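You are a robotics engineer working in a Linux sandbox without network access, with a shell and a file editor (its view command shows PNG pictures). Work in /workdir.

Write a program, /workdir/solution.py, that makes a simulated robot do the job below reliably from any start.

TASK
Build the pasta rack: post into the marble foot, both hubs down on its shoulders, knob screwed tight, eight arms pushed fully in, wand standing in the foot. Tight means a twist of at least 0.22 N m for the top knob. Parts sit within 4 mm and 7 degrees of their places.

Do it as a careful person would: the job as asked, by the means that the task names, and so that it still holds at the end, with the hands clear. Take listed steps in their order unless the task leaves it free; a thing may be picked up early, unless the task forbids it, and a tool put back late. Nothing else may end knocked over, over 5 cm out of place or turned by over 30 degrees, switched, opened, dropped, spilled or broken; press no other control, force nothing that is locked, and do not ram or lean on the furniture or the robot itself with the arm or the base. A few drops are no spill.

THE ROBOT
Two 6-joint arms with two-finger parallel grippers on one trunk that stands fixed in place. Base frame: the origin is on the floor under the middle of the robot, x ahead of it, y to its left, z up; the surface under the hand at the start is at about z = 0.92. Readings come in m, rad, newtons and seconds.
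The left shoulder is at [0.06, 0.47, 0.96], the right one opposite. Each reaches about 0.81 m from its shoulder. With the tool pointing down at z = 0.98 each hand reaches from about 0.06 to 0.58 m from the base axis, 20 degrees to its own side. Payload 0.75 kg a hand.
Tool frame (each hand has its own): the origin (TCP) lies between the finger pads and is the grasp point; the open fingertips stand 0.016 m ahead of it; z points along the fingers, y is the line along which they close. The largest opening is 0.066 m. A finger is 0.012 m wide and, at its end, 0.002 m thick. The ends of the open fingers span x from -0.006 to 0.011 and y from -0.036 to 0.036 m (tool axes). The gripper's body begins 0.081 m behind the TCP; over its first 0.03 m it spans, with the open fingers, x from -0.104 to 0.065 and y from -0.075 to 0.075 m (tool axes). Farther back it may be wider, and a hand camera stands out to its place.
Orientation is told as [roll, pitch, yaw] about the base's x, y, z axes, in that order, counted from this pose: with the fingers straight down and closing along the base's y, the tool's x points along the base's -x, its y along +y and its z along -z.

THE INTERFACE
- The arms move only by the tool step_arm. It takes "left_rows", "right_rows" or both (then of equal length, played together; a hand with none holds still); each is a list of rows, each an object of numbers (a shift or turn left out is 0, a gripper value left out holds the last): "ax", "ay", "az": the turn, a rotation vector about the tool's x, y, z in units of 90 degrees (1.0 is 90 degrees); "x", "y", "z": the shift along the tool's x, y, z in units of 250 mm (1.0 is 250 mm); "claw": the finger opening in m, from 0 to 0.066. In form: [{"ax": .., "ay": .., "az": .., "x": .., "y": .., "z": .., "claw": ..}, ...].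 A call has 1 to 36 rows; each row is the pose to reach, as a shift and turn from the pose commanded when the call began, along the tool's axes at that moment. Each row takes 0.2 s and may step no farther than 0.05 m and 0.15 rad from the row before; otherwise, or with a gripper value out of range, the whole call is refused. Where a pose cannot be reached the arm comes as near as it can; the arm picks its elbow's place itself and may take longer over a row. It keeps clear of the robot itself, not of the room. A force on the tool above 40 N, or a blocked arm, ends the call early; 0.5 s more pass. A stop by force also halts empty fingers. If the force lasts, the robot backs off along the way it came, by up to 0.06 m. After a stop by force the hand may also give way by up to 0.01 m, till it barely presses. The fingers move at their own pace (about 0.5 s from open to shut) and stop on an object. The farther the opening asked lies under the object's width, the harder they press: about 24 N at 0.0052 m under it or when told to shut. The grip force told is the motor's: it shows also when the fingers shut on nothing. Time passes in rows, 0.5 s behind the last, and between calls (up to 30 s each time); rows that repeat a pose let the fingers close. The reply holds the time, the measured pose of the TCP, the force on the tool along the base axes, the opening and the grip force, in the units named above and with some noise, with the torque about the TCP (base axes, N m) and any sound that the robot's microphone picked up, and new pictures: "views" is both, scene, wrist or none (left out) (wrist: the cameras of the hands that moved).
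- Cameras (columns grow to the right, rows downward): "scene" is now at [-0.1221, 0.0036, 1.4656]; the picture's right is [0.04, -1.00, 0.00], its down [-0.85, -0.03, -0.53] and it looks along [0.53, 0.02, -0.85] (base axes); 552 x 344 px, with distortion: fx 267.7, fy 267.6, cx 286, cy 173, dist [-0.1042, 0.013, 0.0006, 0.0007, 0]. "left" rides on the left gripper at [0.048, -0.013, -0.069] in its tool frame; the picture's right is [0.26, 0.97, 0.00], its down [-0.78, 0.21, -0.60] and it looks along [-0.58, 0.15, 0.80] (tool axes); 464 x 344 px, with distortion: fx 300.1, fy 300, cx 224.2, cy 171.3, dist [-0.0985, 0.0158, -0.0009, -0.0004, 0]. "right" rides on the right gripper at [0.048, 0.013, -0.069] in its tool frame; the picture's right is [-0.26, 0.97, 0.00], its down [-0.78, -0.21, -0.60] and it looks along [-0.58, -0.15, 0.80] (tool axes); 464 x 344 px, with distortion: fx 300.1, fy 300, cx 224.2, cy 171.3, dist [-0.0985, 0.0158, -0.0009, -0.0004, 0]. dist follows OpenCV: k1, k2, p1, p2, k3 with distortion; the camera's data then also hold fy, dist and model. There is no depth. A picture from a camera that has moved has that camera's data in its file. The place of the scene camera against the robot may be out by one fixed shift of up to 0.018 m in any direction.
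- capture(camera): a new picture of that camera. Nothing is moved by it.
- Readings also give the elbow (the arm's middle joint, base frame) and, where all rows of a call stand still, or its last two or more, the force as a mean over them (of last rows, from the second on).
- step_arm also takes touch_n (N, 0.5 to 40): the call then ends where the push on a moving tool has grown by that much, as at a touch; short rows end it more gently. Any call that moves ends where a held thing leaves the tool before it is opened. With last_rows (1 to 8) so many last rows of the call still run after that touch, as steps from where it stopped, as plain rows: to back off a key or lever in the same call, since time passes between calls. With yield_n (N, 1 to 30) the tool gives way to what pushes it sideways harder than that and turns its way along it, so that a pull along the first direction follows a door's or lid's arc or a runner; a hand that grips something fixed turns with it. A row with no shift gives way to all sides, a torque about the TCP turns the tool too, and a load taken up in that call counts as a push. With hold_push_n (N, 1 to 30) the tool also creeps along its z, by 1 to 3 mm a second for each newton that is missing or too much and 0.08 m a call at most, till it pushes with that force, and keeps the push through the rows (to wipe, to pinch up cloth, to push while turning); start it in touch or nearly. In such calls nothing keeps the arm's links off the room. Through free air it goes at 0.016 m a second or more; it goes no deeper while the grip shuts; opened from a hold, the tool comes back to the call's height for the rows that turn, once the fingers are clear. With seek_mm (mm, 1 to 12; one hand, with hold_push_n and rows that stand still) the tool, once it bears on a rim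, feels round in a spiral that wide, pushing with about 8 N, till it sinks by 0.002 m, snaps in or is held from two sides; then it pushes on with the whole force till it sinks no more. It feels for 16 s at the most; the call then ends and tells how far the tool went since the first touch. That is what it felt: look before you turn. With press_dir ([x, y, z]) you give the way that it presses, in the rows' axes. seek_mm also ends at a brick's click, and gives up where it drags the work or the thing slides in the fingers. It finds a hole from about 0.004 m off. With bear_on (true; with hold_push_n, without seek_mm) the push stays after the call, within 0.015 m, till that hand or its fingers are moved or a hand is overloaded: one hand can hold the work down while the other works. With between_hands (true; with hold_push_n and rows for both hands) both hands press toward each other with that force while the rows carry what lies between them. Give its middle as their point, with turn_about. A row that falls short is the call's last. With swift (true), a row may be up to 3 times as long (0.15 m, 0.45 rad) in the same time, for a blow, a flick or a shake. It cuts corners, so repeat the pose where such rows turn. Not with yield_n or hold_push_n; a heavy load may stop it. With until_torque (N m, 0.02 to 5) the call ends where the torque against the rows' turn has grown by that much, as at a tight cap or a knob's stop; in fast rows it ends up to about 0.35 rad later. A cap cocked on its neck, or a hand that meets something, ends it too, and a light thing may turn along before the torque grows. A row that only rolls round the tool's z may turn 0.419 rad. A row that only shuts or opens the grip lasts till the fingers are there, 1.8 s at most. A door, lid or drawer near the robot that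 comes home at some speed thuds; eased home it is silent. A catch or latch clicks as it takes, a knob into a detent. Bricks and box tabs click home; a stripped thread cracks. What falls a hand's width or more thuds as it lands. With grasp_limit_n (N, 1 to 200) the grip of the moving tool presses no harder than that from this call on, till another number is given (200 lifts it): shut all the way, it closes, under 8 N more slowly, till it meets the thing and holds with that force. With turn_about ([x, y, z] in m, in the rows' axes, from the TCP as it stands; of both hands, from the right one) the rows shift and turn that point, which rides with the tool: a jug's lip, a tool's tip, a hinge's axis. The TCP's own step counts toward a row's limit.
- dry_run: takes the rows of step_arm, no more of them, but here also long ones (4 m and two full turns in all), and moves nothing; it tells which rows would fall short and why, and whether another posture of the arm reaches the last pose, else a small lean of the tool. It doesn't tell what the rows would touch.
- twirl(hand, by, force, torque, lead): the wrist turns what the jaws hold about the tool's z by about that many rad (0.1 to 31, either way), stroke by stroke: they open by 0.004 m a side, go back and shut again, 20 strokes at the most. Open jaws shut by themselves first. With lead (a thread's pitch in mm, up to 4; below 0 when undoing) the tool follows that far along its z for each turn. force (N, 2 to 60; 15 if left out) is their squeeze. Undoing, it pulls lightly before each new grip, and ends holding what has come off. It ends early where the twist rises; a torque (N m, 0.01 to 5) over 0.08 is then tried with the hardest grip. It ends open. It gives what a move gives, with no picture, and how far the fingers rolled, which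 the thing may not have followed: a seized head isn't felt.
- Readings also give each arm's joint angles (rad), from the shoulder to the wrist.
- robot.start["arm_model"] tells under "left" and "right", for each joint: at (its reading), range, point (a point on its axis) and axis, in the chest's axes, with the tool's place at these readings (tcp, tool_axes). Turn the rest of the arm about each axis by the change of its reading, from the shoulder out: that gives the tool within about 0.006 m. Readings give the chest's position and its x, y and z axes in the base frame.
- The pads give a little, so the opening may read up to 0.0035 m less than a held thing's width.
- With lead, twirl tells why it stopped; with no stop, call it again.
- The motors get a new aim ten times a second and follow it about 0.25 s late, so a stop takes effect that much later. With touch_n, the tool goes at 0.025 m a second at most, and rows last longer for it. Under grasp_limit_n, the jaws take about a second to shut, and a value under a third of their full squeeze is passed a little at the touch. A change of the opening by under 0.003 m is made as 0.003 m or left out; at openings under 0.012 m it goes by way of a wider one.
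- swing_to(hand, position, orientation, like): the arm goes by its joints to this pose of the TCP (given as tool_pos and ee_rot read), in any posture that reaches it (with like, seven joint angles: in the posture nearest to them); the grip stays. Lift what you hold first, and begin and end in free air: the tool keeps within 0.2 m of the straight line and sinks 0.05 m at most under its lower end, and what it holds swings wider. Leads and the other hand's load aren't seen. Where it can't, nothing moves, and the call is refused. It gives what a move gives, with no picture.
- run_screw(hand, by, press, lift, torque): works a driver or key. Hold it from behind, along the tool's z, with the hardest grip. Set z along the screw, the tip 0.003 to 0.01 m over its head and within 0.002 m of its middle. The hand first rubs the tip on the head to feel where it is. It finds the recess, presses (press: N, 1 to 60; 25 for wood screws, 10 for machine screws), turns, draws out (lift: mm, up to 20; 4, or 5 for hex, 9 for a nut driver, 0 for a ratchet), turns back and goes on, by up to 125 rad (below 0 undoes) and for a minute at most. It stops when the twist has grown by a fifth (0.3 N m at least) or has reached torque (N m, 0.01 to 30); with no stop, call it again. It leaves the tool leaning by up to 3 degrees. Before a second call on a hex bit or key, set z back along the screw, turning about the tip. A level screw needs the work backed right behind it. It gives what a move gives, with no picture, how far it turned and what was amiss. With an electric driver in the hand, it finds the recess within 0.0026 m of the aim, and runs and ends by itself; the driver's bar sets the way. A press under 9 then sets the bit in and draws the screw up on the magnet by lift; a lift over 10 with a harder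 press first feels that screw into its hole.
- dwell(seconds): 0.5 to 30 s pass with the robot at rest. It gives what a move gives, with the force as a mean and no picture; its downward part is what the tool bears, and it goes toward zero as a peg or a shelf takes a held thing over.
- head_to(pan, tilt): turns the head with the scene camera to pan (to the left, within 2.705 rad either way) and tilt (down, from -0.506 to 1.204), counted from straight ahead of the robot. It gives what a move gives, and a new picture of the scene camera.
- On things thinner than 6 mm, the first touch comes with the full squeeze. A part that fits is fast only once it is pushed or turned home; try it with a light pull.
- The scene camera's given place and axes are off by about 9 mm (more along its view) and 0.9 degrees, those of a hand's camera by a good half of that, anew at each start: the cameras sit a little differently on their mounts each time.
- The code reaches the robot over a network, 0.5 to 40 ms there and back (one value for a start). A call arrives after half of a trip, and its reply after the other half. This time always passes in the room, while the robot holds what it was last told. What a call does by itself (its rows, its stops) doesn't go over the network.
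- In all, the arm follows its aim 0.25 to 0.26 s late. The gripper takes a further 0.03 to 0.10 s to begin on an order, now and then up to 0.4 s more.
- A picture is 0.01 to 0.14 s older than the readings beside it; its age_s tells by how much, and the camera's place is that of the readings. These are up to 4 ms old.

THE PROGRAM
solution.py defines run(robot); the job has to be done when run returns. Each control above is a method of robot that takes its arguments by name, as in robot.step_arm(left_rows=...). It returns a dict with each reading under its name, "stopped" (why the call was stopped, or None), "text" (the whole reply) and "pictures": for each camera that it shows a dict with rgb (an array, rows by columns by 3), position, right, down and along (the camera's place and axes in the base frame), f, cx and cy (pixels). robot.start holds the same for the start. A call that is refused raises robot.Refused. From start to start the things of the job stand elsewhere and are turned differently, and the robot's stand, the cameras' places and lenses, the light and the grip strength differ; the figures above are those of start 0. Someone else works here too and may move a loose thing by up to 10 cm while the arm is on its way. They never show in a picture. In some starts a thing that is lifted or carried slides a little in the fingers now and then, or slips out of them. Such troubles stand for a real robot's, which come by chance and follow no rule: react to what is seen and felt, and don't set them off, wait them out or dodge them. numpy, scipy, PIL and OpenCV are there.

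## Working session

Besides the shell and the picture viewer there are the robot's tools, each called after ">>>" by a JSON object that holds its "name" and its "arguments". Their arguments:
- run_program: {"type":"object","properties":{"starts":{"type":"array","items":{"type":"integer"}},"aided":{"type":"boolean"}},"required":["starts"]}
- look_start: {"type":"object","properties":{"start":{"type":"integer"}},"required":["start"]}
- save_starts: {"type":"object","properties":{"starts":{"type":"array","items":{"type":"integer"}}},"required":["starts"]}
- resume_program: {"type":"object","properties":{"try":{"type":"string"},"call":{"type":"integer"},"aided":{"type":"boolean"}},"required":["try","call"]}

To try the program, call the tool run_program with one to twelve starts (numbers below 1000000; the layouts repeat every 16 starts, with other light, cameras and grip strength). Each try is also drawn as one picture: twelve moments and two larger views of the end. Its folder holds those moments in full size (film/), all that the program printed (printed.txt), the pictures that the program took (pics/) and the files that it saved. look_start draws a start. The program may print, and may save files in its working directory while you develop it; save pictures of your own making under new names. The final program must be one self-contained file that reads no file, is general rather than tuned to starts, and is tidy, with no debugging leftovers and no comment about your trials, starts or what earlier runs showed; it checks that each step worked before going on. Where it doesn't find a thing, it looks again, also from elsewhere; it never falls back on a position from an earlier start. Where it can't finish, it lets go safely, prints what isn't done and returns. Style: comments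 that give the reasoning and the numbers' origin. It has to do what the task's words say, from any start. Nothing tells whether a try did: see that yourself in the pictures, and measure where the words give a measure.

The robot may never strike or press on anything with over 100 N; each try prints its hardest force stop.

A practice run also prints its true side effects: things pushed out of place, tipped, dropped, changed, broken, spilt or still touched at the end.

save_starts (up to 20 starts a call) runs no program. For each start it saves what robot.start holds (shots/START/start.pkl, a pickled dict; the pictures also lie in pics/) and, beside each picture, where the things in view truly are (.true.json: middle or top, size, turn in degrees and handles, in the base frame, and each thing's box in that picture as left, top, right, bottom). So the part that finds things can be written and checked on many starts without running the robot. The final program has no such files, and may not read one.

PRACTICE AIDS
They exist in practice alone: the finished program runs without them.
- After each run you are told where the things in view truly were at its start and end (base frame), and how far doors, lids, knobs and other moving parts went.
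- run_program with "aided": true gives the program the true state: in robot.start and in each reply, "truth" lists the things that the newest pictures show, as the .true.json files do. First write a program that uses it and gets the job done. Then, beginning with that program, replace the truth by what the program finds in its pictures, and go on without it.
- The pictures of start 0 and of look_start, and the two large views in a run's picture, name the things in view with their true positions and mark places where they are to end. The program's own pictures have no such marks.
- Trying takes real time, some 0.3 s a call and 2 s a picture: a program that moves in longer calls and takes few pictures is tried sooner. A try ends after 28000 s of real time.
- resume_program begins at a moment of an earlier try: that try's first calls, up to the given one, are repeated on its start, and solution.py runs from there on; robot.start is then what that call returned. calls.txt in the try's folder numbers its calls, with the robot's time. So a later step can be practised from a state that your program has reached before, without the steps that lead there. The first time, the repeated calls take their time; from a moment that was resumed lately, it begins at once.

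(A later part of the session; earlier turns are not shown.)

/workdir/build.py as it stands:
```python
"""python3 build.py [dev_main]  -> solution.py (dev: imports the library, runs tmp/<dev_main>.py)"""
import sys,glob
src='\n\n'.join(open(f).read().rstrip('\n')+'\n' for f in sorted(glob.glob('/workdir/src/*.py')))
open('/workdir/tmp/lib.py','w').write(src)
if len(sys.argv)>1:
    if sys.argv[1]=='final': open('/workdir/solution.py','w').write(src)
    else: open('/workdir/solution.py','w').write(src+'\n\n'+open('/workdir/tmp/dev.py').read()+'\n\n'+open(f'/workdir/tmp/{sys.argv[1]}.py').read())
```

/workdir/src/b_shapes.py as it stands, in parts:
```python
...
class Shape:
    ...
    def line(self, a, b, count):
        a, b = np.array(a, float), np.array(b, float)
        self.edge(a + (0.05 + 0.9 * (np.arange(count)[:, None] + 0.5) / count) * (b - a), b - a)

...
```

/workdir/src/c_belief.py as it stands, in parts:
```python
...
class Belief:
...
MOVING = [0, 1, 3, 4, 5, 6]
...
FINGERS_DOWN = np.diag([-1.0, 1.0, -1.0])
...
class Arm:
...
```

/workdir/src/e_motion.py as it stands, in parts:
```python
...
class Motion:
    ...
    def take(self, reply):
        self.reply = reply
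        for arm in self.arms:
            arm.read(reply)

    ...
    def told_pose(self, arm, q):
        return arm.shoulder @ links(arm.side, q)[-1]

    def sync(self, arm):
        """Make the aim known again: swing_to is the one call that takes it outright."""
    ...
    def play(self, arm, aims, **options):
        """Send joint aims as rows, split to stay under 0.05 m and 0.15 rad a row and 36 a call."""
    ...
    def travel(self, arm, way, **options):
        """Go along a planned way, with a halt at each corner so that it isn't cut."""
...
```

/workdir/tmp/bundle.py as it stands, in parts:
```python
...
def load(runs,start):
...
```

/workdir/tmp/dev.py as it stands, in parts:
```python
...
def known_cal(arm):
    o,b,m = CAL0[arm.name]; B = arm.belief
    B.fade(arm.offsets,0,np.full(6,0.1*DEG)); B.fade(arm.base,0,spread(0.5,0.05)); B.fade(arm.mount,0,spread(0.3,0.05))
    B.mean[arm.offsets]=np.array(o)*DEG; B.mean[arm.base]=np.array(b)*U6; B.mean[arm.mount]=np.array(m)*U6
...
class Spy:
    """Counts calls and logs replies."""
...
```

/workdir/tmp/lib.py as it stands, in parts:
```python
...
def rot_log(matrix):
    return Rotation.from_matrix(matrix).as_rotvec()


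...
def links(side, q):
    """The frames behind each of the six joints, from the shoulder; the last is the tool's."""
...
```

View /workdir/tmp/s1.png

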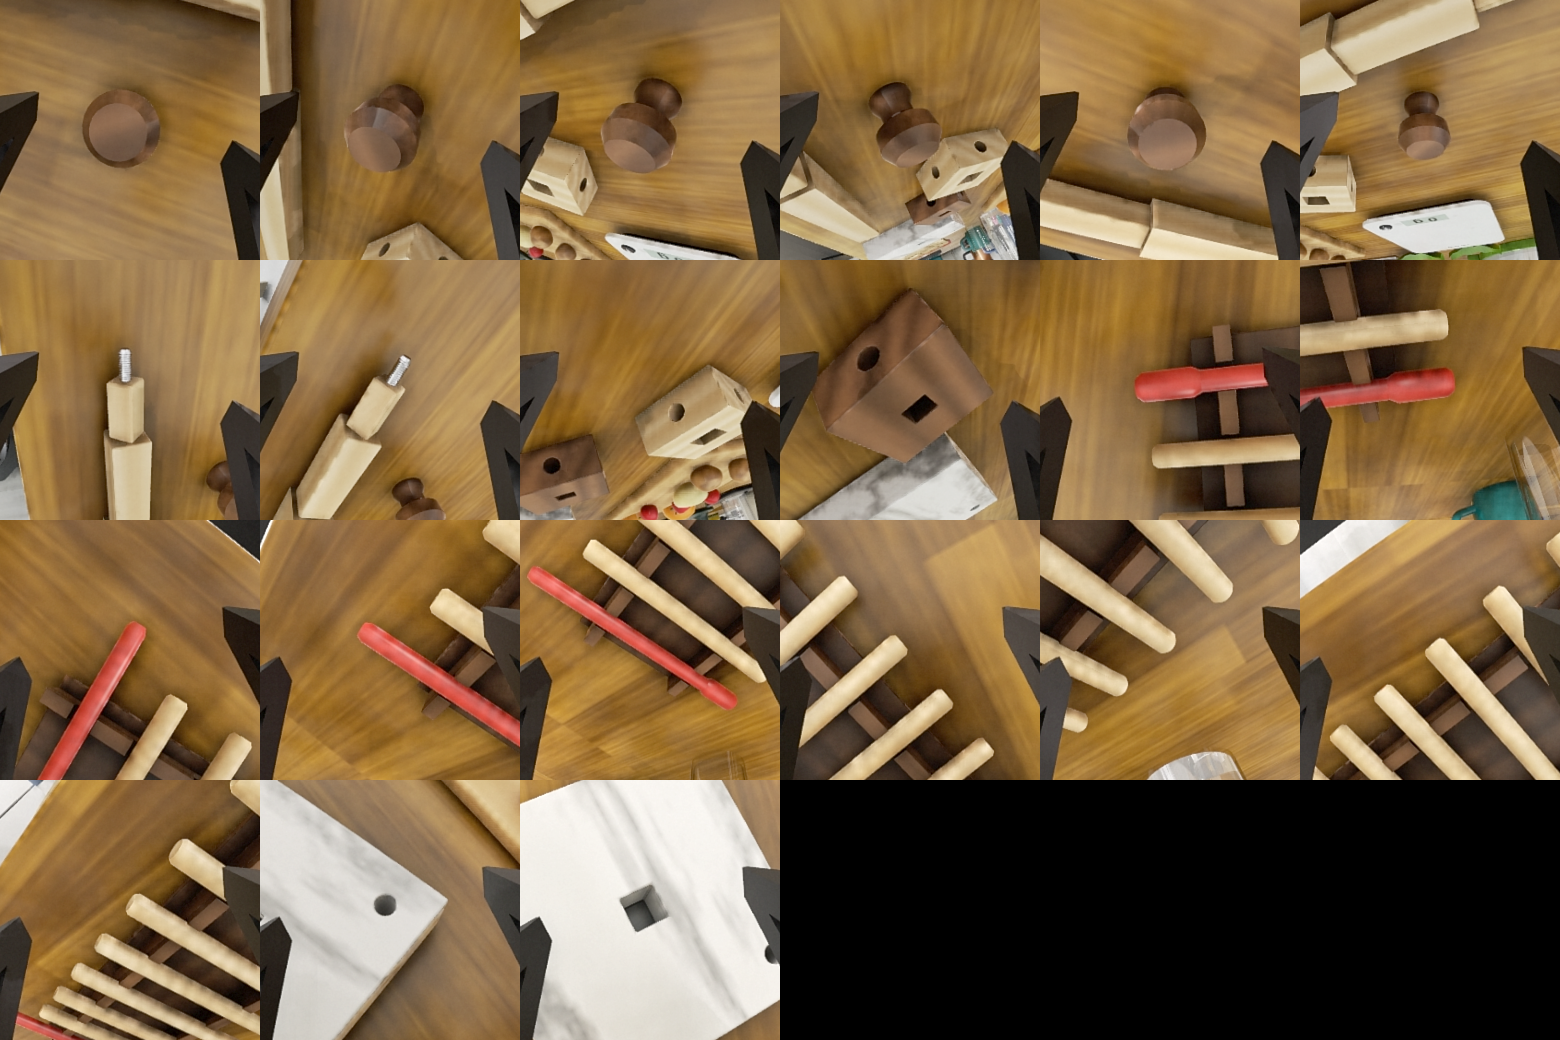

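```bash
cd /workdir && python3 - <<'E'
import sys; sys.path.insert(0,'/workdir/tmp')
from lib import *
import pickle
np.set_printoptions(suppress=True,linewidth=190,precision=1)
LAG,PIC=pickle.load(open('runs/007_start0/log.pkl','rb'))
for k in list(range(0,20))+list(range(45,50))+list(range(66,76)):
    h,q0,path,aim,q,ways=LAG[k]
    print(k,h[0],'want',np.clip((path[-1]-q0)*1e3,-99,99),'err',(q-path[-1])*1e3,'lag',(q-aim)*1e3)
np.set_printoptions(precision=2)
for h in('left','right'):
    D=[(q-aim,w,abs(p[-1]-q0),q) for n,q0,p,aim,q,w in LAG if n==h and len(p)>6]
    lag,w,d,q=[np.array(x) for x in zip(*D)]
    for j in range(6):
        X=np.c_[np.ones(len(w)),-w[:,j]]; c=np.linalg.lstsq(X,lag[:,j],rcond=None)[0]; print(h,j,c*1e3,(np.std(X@c-lag[:,j])*1e3).round(1),end=' | ')
    print()
E
```

```text
0 l want [ 29.5  99.   99.   99.  -99.   99. ] err [-1.8  1.9  0.5  1.6  5.8 -3.1] lag [-3.8  1.2 -3.5 -2.4  8.8 -5.1]
1 l want [ 1.8 -1.9 -0.5 -1.6 -5.8  3.1] err [ 1.4  2.1  1.5 -8.2 -3.3 -0.2] lag [-2.5 30.7 11.8 -3.1  5.5 -5.2]
2 l want [-1.4 -2.1 -1.5  8.2  3.3  0.2] err [ 1.1  1.4  1.1 -5.3 -3.6  3.8] lag [ 1.9 32.1 12.9 -7.8 -2.6 -1.2]
3 l want [-1.1 -1.4 -1.1  5.3  3.6 -3.8] err [ 0.5 -1.5  0.4  3.6 -3.2  2.1] lag [ 2.4 30.7 13.3 -4.2 -5.8  2. ]
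4 l want [-0.5  1.5 -0.4 -3.6  3.2 -2.1] err [ 0.2 -1.4 -1.   3.1  0.3  1.6] lag [ 2.6 -0.2 12.3 -0.  -5.4  3.6]
5 l want [-27.2  55.2 -48.3 -22.8  11.9 -99. ] err [-0.3  1.7  3.   0.9  3.1 -0.2] lag [ 2.3  2.3 -0.5  0.9 -2.3  3.4]
6 l want [ 0.3 -1.7 -3.  -0.9 -3.1  0.2] err [-0.7  2.1 -3.4 -0.5 -4.2 -0.5] lag [-3.3 34.7 11.   0.3  3.4  3.1]
7 l want [ 0.7 -2.1  3.4  0.5  4.2  0.5] err [ 1.6  1.  -2.3 -2.  -2.7 -2. ] lag [-1.8 35.7 -2.8 -1.1 -5.1  1.5]
8 l want [-1.6 -1.   2.3  2.   2.7  2. ] err [-0.8 -0.5  1.6  2.3 -1.2  0.1] lag [ 1.5 35.2 -1.2 -1.2 -6.2 -5.2]
9 l want [ 0.8  0.5 -1.6 -2.3  1.2 -0.1] err [ 0.  -0.9  0.2  1.8  4.2  0.8] lag [-1.8  1.4 11.1  2.2 -2.  -4.5]
10 l want [-99. -99.  99.  99. -99.  99.] err [-1.3 -2.6 -1.1 -2.2  2.4  4.6] lag [-3.1 27.2 -2.3 -3.4  5.7 -0.5]
11 l want [ 1.3  2.6  1.1  2.2 -2.4 -4.6] err [-1.3  4.3 -1.  -1.9  1.2 -0.5] lag [-4.4 -1.4 -3.3 -5.3  6.9  6.2]
12 l want [ 1.3 -4.3  1.   1.9 -1.2  0.5] err [ 0.6 -0.3  2.2 -0.7 -1.3 -1.6] lag [-3.7 26.9 -1.1 -6.   5.5  5. ]
13 l want [-0.6  0.3 -2.2  0.7  1.3  1.6] err [ 1.   0.4 -0.7 -1.5  0.2  0.3] lag [ 1.6 -1.   9.7 -6.8 -0.1 -0.3]
14 l want [-1.  -0.4  0.7  1.5 -0.2 -0.3] err [ 1.  -1.5  0.4 -0.8  0.3  2. ] lag [ 2.6 25.5 -0.6 -6.8 -0.1  1.4]
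15 l want [-99.   16.9  26.6  99.   19.9 -99. ] err [ 0.2 -3.6  1.5  0.2 -3.3 -2.4] lag [-3.6 -4.5  0.8 -6.6  2.3  3.8]
16 l want [-0.2  3.6 -1.5 -0.2  3.3  2.4] err [ 1.7  1.8  1.   0.4 -0.1 -0.5] lag [-2.  -2.7 11.7 -6.4 -2.5 -2.5]
17 l want [-1.7 -1.8 -1.  -0.4  0.1  0.5] err [ 1.5 -0.9  0.3  0.2 -0.3  3.4] lag [ 4.3 22.1 12.  -6.7 -2.7  1.4]
18 l want [-1.5  0.9 -0.3 -0.2  0.3 -3.4] err [-0.6 -1.6 -1.8  0.3  2.2 -4.2] lag [ 3.6 -4.3  9.8 -6.6 -0.2 -0.5]
19 l want [ 0.6  1.6  1.8 -0.3 -2.2  4.2] err [ 2.1  1.7 -1.7  0.1 -2.1  3.3] lag [-1.4 -2.6 -0.9 -6.7  0.2  0.8]
45 l want [ 99.  99. -99. -99.  99. -99.] err [ 0.1 -3.   2.3  0.3 -0.  -0.6] lag [-2.6  0.8 13.1 -1.2  6.6 -2.5]
46 l want [-0.1  3.  -2.3 -0.3  0.   0.6] err [ 0.7 -0.5 -1.3  0.1 -0.1 -0.3] lag [-2.   0.3 11.7 -1.3  6.5 -2.1]
47 l want [-0.7  0.5  1.3 -0.1  0.1  0.3] err [ 0.4  2.6 -1.2 -1.9 -7.4  2.5] lag [ 0.1  2.8  1.3 -3.4 -0.8  0.6]
48 l want [-0.4 -2.6  1.2  1.9  7.4 -2.5] err [-0.3  2.7  5.6 -1.7  0.7  1.9] lag [-0.2 30.   6.8  2.3 -1.6 -6.1]
49 l want [ 0.3 -2.7 -5.6  1.7 -0.7 -1.9] err [ 0.4  1.9  0.3 -5.8  6.1  6.5] lag [-2.2 31.8 12.1 -3.5  3.8  0.4]
66 r want [-45.6 -99.   99.   99.  -99.   99. ] err [-0.9 -1.1 -3.1  0.4  1.8  0.8] lag [ 1.6 28.1 -4.2 -0.1 -3.7 -2.9]
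67 r want [ 0.9  1.1  3.1 -0.4 -1.8 -0.8] err [ 1.4 -0.1  3.2  1.7 -0.9  4.3] lag [-2.6 -1.2 -1.   1.2  3.2  0.6]
68 r want [-1.4  0.1 -3.2 -1.7  0.9 -4.3] err [0.4 4.5 1.7 2.1 1.4 0.4] lag [ 2.   3.3 13.4  3.9 -2.3  5.4]
69 r want [-0.4 -4.5 -1.7 -2.1 -1.4 -0.4] err [ 0.3  3.9  0.1  0.5  0.8 -6.6] lag [ 2.3 32.  13.5  4.4  4.  -1.7]
70 r want [-0.3 -3.9 -0.1 -0.5 -0.8  6.6] err [-1.  -0.8 -0.5  0.6 -3.3 -1.4] lag [ 1.3 31.2 13.   4.5  0.7 -4.3]
71 r want [ 84.4 -75.6 -99.  -27.4 -83.2 -75.4] err [ 0.3 -2.1  2.7 -2.5  1.6 -2.7] lag [-2.3 28.8 16.3  1.9  2.3  2.7]
72 r want [-0.3  2.1 -2.7  2.5 -1.6  2.7] err [-0.2  0.9  0.6 -1.   1.6  4. ] lag [ 1.3 -1.4 16.9 -2.   4.  -1.3]
73 r want [ 0.2 -0.9 -0.6  1.  -1.6 -4. ] err [ 0.4  0.8 -2.6 -0.4 -4.4  0.9] lag [ 1.9 29.6 14.3 -2.5 -0.4  3.6]
74 r want [-0.4 -0.8  2.6  0.4  4.4 -0.9] err [ 0.  -0.4  0.2  1.5 -2.2 -2.6] lag [ 1.3 29.2  0.3 -0.5 -3.9  0.2]
75 r want [-0.   0.4 -0.2 -1.5  2.2  2.6] err [-1.8  0.4  3.2 -0.9 -1.9 -0.9] lag [-0.6 -1.   3.3  0.9 -5.8 -2.1]
left 0 [-0.    2.54] 1.5 | left 1 [10.9  11.23] 2.9 | left 2 [4.85 6.07] 1.6 | left 3 [-2.05  1.65] 2.5 | left 4 [2.21 3.83] 1.7 | left 5 [-0.33  2.01] 2.6 | 
right 0 [-0.96  1.84] 0.6 | right 1 [16.46 14.53] 1.9 | right 2 [8.   8.15] 2.9 | right 3 [2.   1.77] 2.8 | right 4 [-1.09  4.78] 1.8 | right 5 [-2.33  3.43] 3.0 | 
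```

```bash
cd /workdir && cat > tmp/x2.py <<'E'
def run(robot):
    R=Spy(robot); B=Belief(); arms=[Arm(B,'left'),Arm(B,'right')]; M=Motion(R,arms)
    a=arms[1]; known_cal(a); M.sync(a)
    q0=np.array([0.8,0.2,1.3,0.8,0.9,1.0]); M.travel(a,[a.q,q0]); a0=a.aim.copy(); L=[]
    t=time.time()
    for j in range(6):
        amp=(0.008,0.03,0.016,0.012,0.012,0.012)[j]
        for u in np.r_[np.arange(1,7),np.arange(5,-7,-1),np.arange(-5,7),np.arange(5,-1,-1)]/6:
            M.play(a,[a0+np.eye(6)[j]*amp*u]); L.append((a.aim-a0,a.q-a0,np.array(M.reply['right_joint angles'])[MOVING]-a0,M.reply['clock']))
    print(time.time()-t,R.n)
    for k in range(12):
        d=np.array([0,0.03,0.016,0,0,0])*(k%2*2-1)
        for n in(1,1,3): M.play(a,[a0+d]*n); L.append((a.aim-a0,a.q-a0,np.array(M.reply['right_joint angles'])[MOVING]-a0,M.reply['clock']))
    pickle.dump(L,open('log.pkl','wb'))
E
python3 build.py x2
cat > tmp/plot.py <<'E'
import numpy as np,cv2
COL=[(200,0,0),(0,0,220),(0,150,0),(0,160,220),(160,0,160),(90,90,90)]
def plot(rows,out,w=1500,h=160):
    ims=[]
    for name,curves in rows:
        im=np.full((h,w,3),255,np.uint8); lo=min(np.nanmin(c) for c in curves); hi=max(np.nanmax(c) for c in curves)+1e-9
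        Y=lambda v:(h-8-(v-lo)/(hi-lo)*(h-16))
        cv2.line(im,(0,int(Y(0))),(w,int(Y(0))),(210,210,210))
        for c,col in zip(curves,COL):
            p=np.c_[np.arange(len(c))/max(len(c)-1,1)*(w-70)+60,Y(np.array(c))].astype(np.int32); cv2.polylines(im,[p],False,col,1,cv2.LINE_AA)
            if len(c)<400:
                for x in p: cv2.circle(im,tuple(map(int,x)),2,col,-1)
        for t,y in((f'{hi:.3g}',14),(name,h//2),(f'{lo:.3g}',h-5)): cv2.putText(im,t,(2,y),0,0.45,(0,0,0),1)
        im[-1]=0; ims.append(im)
    cv2.imwrite(out,np.vstack(ims))
E
```

```text
(no output)
```

>>> {"name": "run_program", "arguments": {"starts": [0], "aided": true}}

```text
start 0: the program ran to its end; ended at 195 s after 254 calls; force stops 0; side effects: none; picture: runs/008_start0/film.png
truly, at the start (base frame, m): marble foot middle [0.381, 0.0, 0.937], turned 16.0 degrees; rack post middle [0.311, 0.324, 0.933], turned 93.0 degrees; pale hub middle [0.433, 0.272, 0.935], turned 66.0 degrees; dark hub middle [0.415, 0.155, 0.935], turned -67.0 degrees; rack arm middle [0.354, -0.142, 0.941], turned 12.0 degrees; rack arm middle [0.36, -0.175, 0.941], turned 12.0 degrees; rack arm middle [0.367, -0.207, 0.941], turned 12.0 degrees; rack arm middle [0.373, -0.239, 0.941], turned 12.0 degrees; rack arm middle [0.38, -0.272, 0.941], turned 12.0 degrees; rack arm middle [0.387, -0.304, 0.941], turned 12.0 degrees; rack arm middle [0.393, -0.336, 0.941], turned 12.0 degrees; rack arm middle [0.4, -0.369, 0.941], turned 12.0 degrees; red wand middle [0.399, -0.402, 0.941], turned -78.0 degrees; top knob middle [0.378, 0.397, 0.939], turned 126.0 degrees; notched rest middle [0.38, -0.273, 0.93], turned -78.0 degrees; water jug middle [0.62, -0.32,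 1.0], turned -90.0 degrees
truly, at the end (base frame, m): marble foot middle [0.381, 0.0, 0.937], turned 16.0 degrees; rack post middle [0.311, 0.324, 0.933], turned 93.0 degrees; pale hub middle [0.433, 0.272, 0.935], turned 66.0 degrees; dark hub middle [0.415, 0.155, 0.935], turned -67.0 degrees; rack arm middle [0.354, -0.142, 0.941], turned 12.0 degrees; rack arm middle [0.36, -0.175, 0.941], turned 12.0 degrees; rack arm middle [0.367, -0.207, 0.941], turned 12.0 degrees; rack arm middle [0.373, -0.239, 0.941], turned 12.0 degrees; rack arm middle [0.38, -0.272, 0.941], turned 12.0 degrees; rack arm middle [0.387, -0.304, 0.941], turned 12.0 degrees; rack arm middle [0.393, -0.336, 0.941], turned 12.0 degrees; rack arm middle [0.4, -0.369, 0.941], turned 12.0 degrees; red wand middle [0.399, -0.402, 0.941], turned -78.0 degrees; top knob middle [0.378, 0.397, 0.939], turned 126.0 degrees; strawberry middle [0.58, -0.03, 0.949], turned -178.0 degrees; pasta dough middle [0.6, 0.05, 0.952], turned -90.0 degrees
111.83938717842102 218
```

```bash
cd /workdir && python3 - <<'E'
import sys; sys.path.insert(0,'/workdir/tmp')
from plot import *
import pickle,glob
L=pickle.load(open(sorted(glob.glob('runs/*/log.pkl'))[-1],'rb')); A,Q,Q2=[np.array([l[i] for l in L])*1e3 for i in range(3)]
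plot([(f'q{j}',[A[:,j],Q[:,j],Q2[:,j]]) for j in range(6)],'tmp/s1.png',h=170)
E
```

```text
(no output)
```

View /workdir/tmp/s1.png

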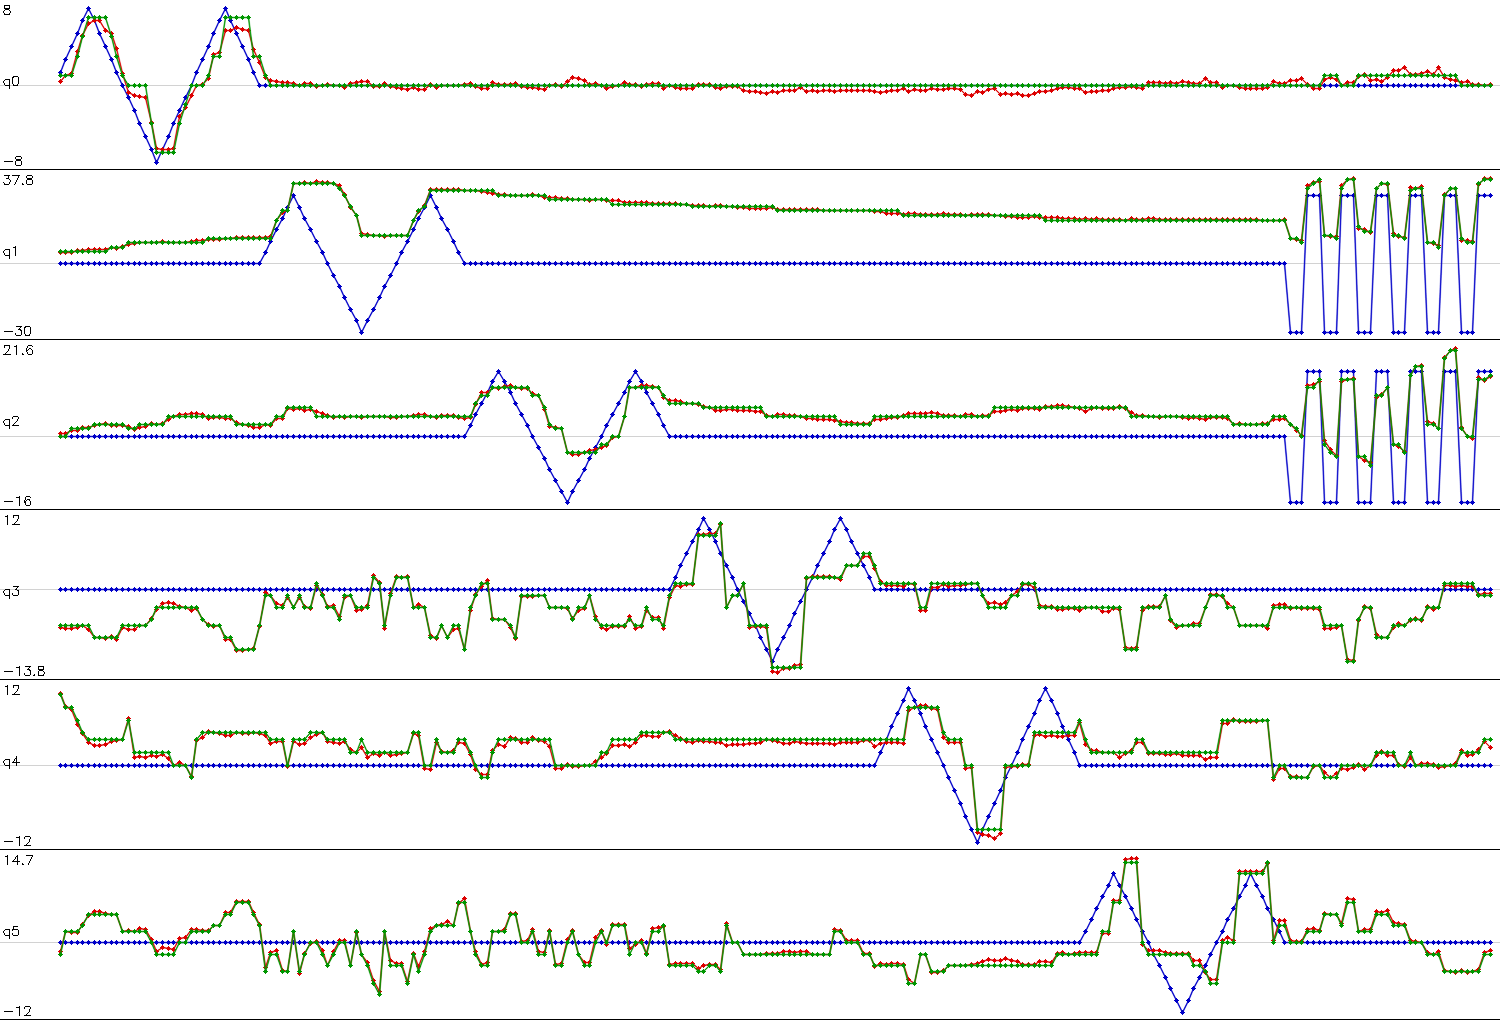

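```bash
cd /workdir && cat > tmp/x2.py <<'E'
def run(robot):
    R=Spy(robot); B=Belief(); arms=[Arm(B,'left'),Arm(B,'right')]; M=Motion(R,arms)
    a=arms[1]; known_cal(a); M.sync(a)
    q0=np.array([0.8,0.2,1.3,0.8,0.9,1.0]); M.travel(a,[a.q,q0]); a0=a.aim.copy(); L=[]
    def sw(aim):
        T=M.told_pose(a,aim); angles = Rotation.from_matrix(T[:3, :3] @ FINGERS_DOWN).as_euler('xyz')
        M.take(R.swing_to(hand=a.name, position=T[:3, 3].tolist(), orientation=angles.tolist(), like=np.insert(aim, 2, 0.0).tolist())); a.aim=aim
        L.append((a.aim-a0,a.q-a0,np.array(M.reply['right_joint angles'])[MOVING]-a0,M.reply['clock']))
    t=time.time()
    for j in range(6):
        amp=(0.008,0.03,0.016,0.012,0.012,0.012)[j]
        for u in np.r_[np.arange(1,7),np.arange(5,-7,-1),np.arange(-5,1)]/6: sw(a0+np.eye(6)[j]*amp*u)
    print(time.time()-t,R.n)
    for k in range(12):
        d=np.array([0,0.03,0.016,0,0,0])*(k%2*2-1)
        for n in(1,1): sw(a0+d)
    print(M.reply['text'][-600:])
    pickle.dump(L,open('log.pkl','wb'))
E
python3 build.py x2
```

```text
(no output)
```

>>> {"name": "run_program", "arguments": {"starts": [0], "aided": true}}

```text
start 0: the program ran to its end; ended at 127 s after 170 calls; force stops 0; side effects: none; picture: runs/009_start0/film.png
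truly, at the start (base frame, m): marble foot middle [0.381, 0.0, 0.937], turned 16.0 degrees; rack post middle [0.311, 0.324, 0.933], turned 93.0 degrees; pale hub middle [0.433, 0.272, 0.935], turned 66.0 degrees; dark hub middle [0.415, 0.155, 0.935], turned -67.0 degrees; rack arm middle [0.354, -0.142, 0.941], turned 12.0 degrees; rack arm middle [0.36, -0.175, 0.941], turned 12.0 degrees; rack arm middle [0.367, -0.207, 0.941], turned 12.0 degrees; rack arm middle [0.373, -0.239, 0.941], turned 12.0 degrees; rack arm middle [0.38, -0.272, 0.941], turned 12.0 degrees; rack arm middle [0.387, -0.304, 0.941], turned 12.0 degrees; rack arm middle [0.393, -0.336, 0.941], turned 12.0 degrees; rack arm middle [0.4, -0.369, 0.941], turned 12.0 degrees; red wand middle [0.399, -0.402, 0.941], turned -78.0 degrees; top knob middle [0.378, 0.397, 0.939], turned 126.0 degrees; notched rest middle [0.38, -0.273, 0.93], turned -78.0 degrees; water jug middle [0.62, -0.32, 1.0], turned -90.0 degrees
truly, at the end (base frame, m): marble foot middle [0.381, 0.0, 0.937], turned 16.0 degrees; rack post middle [0.311, 0.324, 0.933], turned 93.0 degrees; pale hub middle [0.433, 0.272, 0.935], turned 66.0 degrees; dark hub middle [0.415, 0.155, 0.935], turned -67.0 degrees; rack arm middle [0.354, -0.142, 0.941], turned 12.0 degrees; rack arm middle [0.36, -0.175, 0.941], turned 12.0 degrees; rack arm middle [0.367, -0.207, 0.941], turned 12.0 degrees; rack arm middle [0.373, -0.239, 0.941], turned 12.0 degrees; rack arm middle [0.38, -0.272, 0.941], turned 12.0 degrees; rack arm middle [0.387, -0.304, 0.941], turned 12.0 degrees; rack arm middle [0.393, -0.336, 0.941], turned 12.0 degrees; rack arm middle [0.4, -0.369, 0.941], turned 12.0 degrees; red wand middle [0.399, -0.402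, 0.941], turned -78.0 degrees; top knob middle [0.378, 0.397, 0.939], turned 126.0 degrees; strawberry middle [0.58, -0.03, 0.949], turned -178.0 degrees; pasta dough middle [0.6, 0.05, 0.952], turned -90.0 degrees
71.52602291107178 146
 -0.03]
left_gripper_width: 0.0659
left_finger_force: 0.1
left_joint angles: [0.002, -0.337, 0.0, 1.585, -0.002, 1.902, 0.002]
left_elbow: [0.0172, 0.4701, 1.2629]
right_tool_pos: [0.3656, 0.004, 1.138]
right_ee_rot: [0.963, 0.37, -0.295]
right_wrist_force: [1.8, 0.9, 5.2]
right_moment: [-0.14, 0.05, 0.14]
right_gripper_width: 0.0659
right_finger_force: 0.0
right_joint angles: [0.798, 0.229, 0.0, 1.323, 0.803, 0.897, 0.998]
right_elbow: [0.1481, -0.38, 1.239]
chest position: [-0.0001, 0.0001, 0.9601]
chest axes: [[1.0, 0.0, 0.0], [0.0, 1.0, 0.0], [0.0, 0.0, 1.0]]
head pan, tilt: [0.042, 1.014]
```

```bash
cd /workdir && python3 - <<'E'
import sys; sys.path.insert(0,'/workdir/tmp')
from plot import *
import pickle,glob
L=pickle.load(open(sorted(glob.glob('runs/*/log.pkl'))[-1],'rb')); A,Q,Q2=[np.array([l[i] for l in L])*1e3 for i in range(3)]
plot([(f'q{j}',[A[:,j],Q[:,j],Q2[:,j]]) for j in range(6)],'tmp/s1.png',w=1100,h=130)
E
```

```text
(no output)
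```

View /workdir/tmp/s1.png

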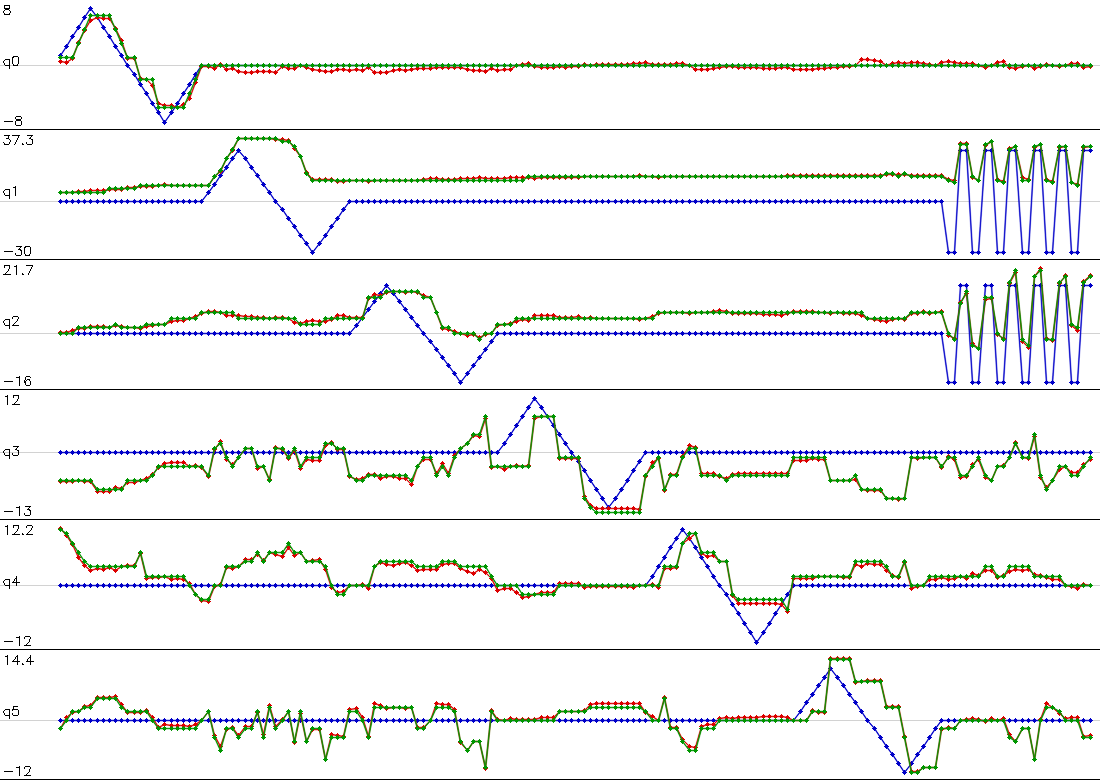

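```bash
cd /workdir && python3 - <<'E'
import sys; sys.path.insert(0,'/workdir/tmp')
from plot import *
from lib import *
import pickle,glob
np.set_printoptions(suppress=True,linewidth=190,precision=2)
q0=np.array([0.8,0.2,1.3,0.8,0.9,1.0]); rows=[]
for f,per in(('runs/008_start0/log.pkl',3),('runs/009_start0/log.pkl',2)):
    L=pickle.load(open(f,'rb')); A,Q=[np.array([l[i] for l in L]) for i in range(2)]
    T=links(1,q0+Q)[-1]; T0=links(1,q0+Q[:20].mean(0))[-1]; E=np.c_[T[:,:3,3]-T0[:3,3],rot_log(T[:,:3,:3]@T0[:3,:3].T)]*1e3
    for k in(0,1):
        S=E[-12*per:].reshape(6,2,per,6)[:,k,-1]; print(S.std(0),'joints',Q[-12*per:].reshape(6,2,per,6)[:,k,-1].std(0)*1e3)
    if per==3:
        TA=links(1,q0+A)[-1]; TA0=links(1,q0)[-1]; EA=np.c_[TA[:,:3,3]-TA0[:3,3],rot_log(TA[:,:3,:3]@TA0[:3,:3].T)]*1e3
        m=np.r_[0:36,108:216]; rows=[('xyzabc'[j],[EA[m,j],E[m,j]]) for j in range(6)]
plot(rows,'tmp/s1.png',w=1300,h=130)
E
```

```text
[0.7  0.34 0.25 0.77 0.57 2.28] joints [0.68 1.92 3.   2.29 1.14 3.24]
[0.74 0.25 0.86 2.13 1.33 2.68] joints [0.5  1.68 3.16 4.23 1.07 4.19]
[0.22 0.25 0.53 1.32 0.52 1.52] joints [0.23 0.81 1.99 1.76 1.2  1.71]
[0.46 0.32 1.1  2.23 2.38 1.47] joints [0.24 1.1  3.78 2.89 1.37 2.2 ]
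```

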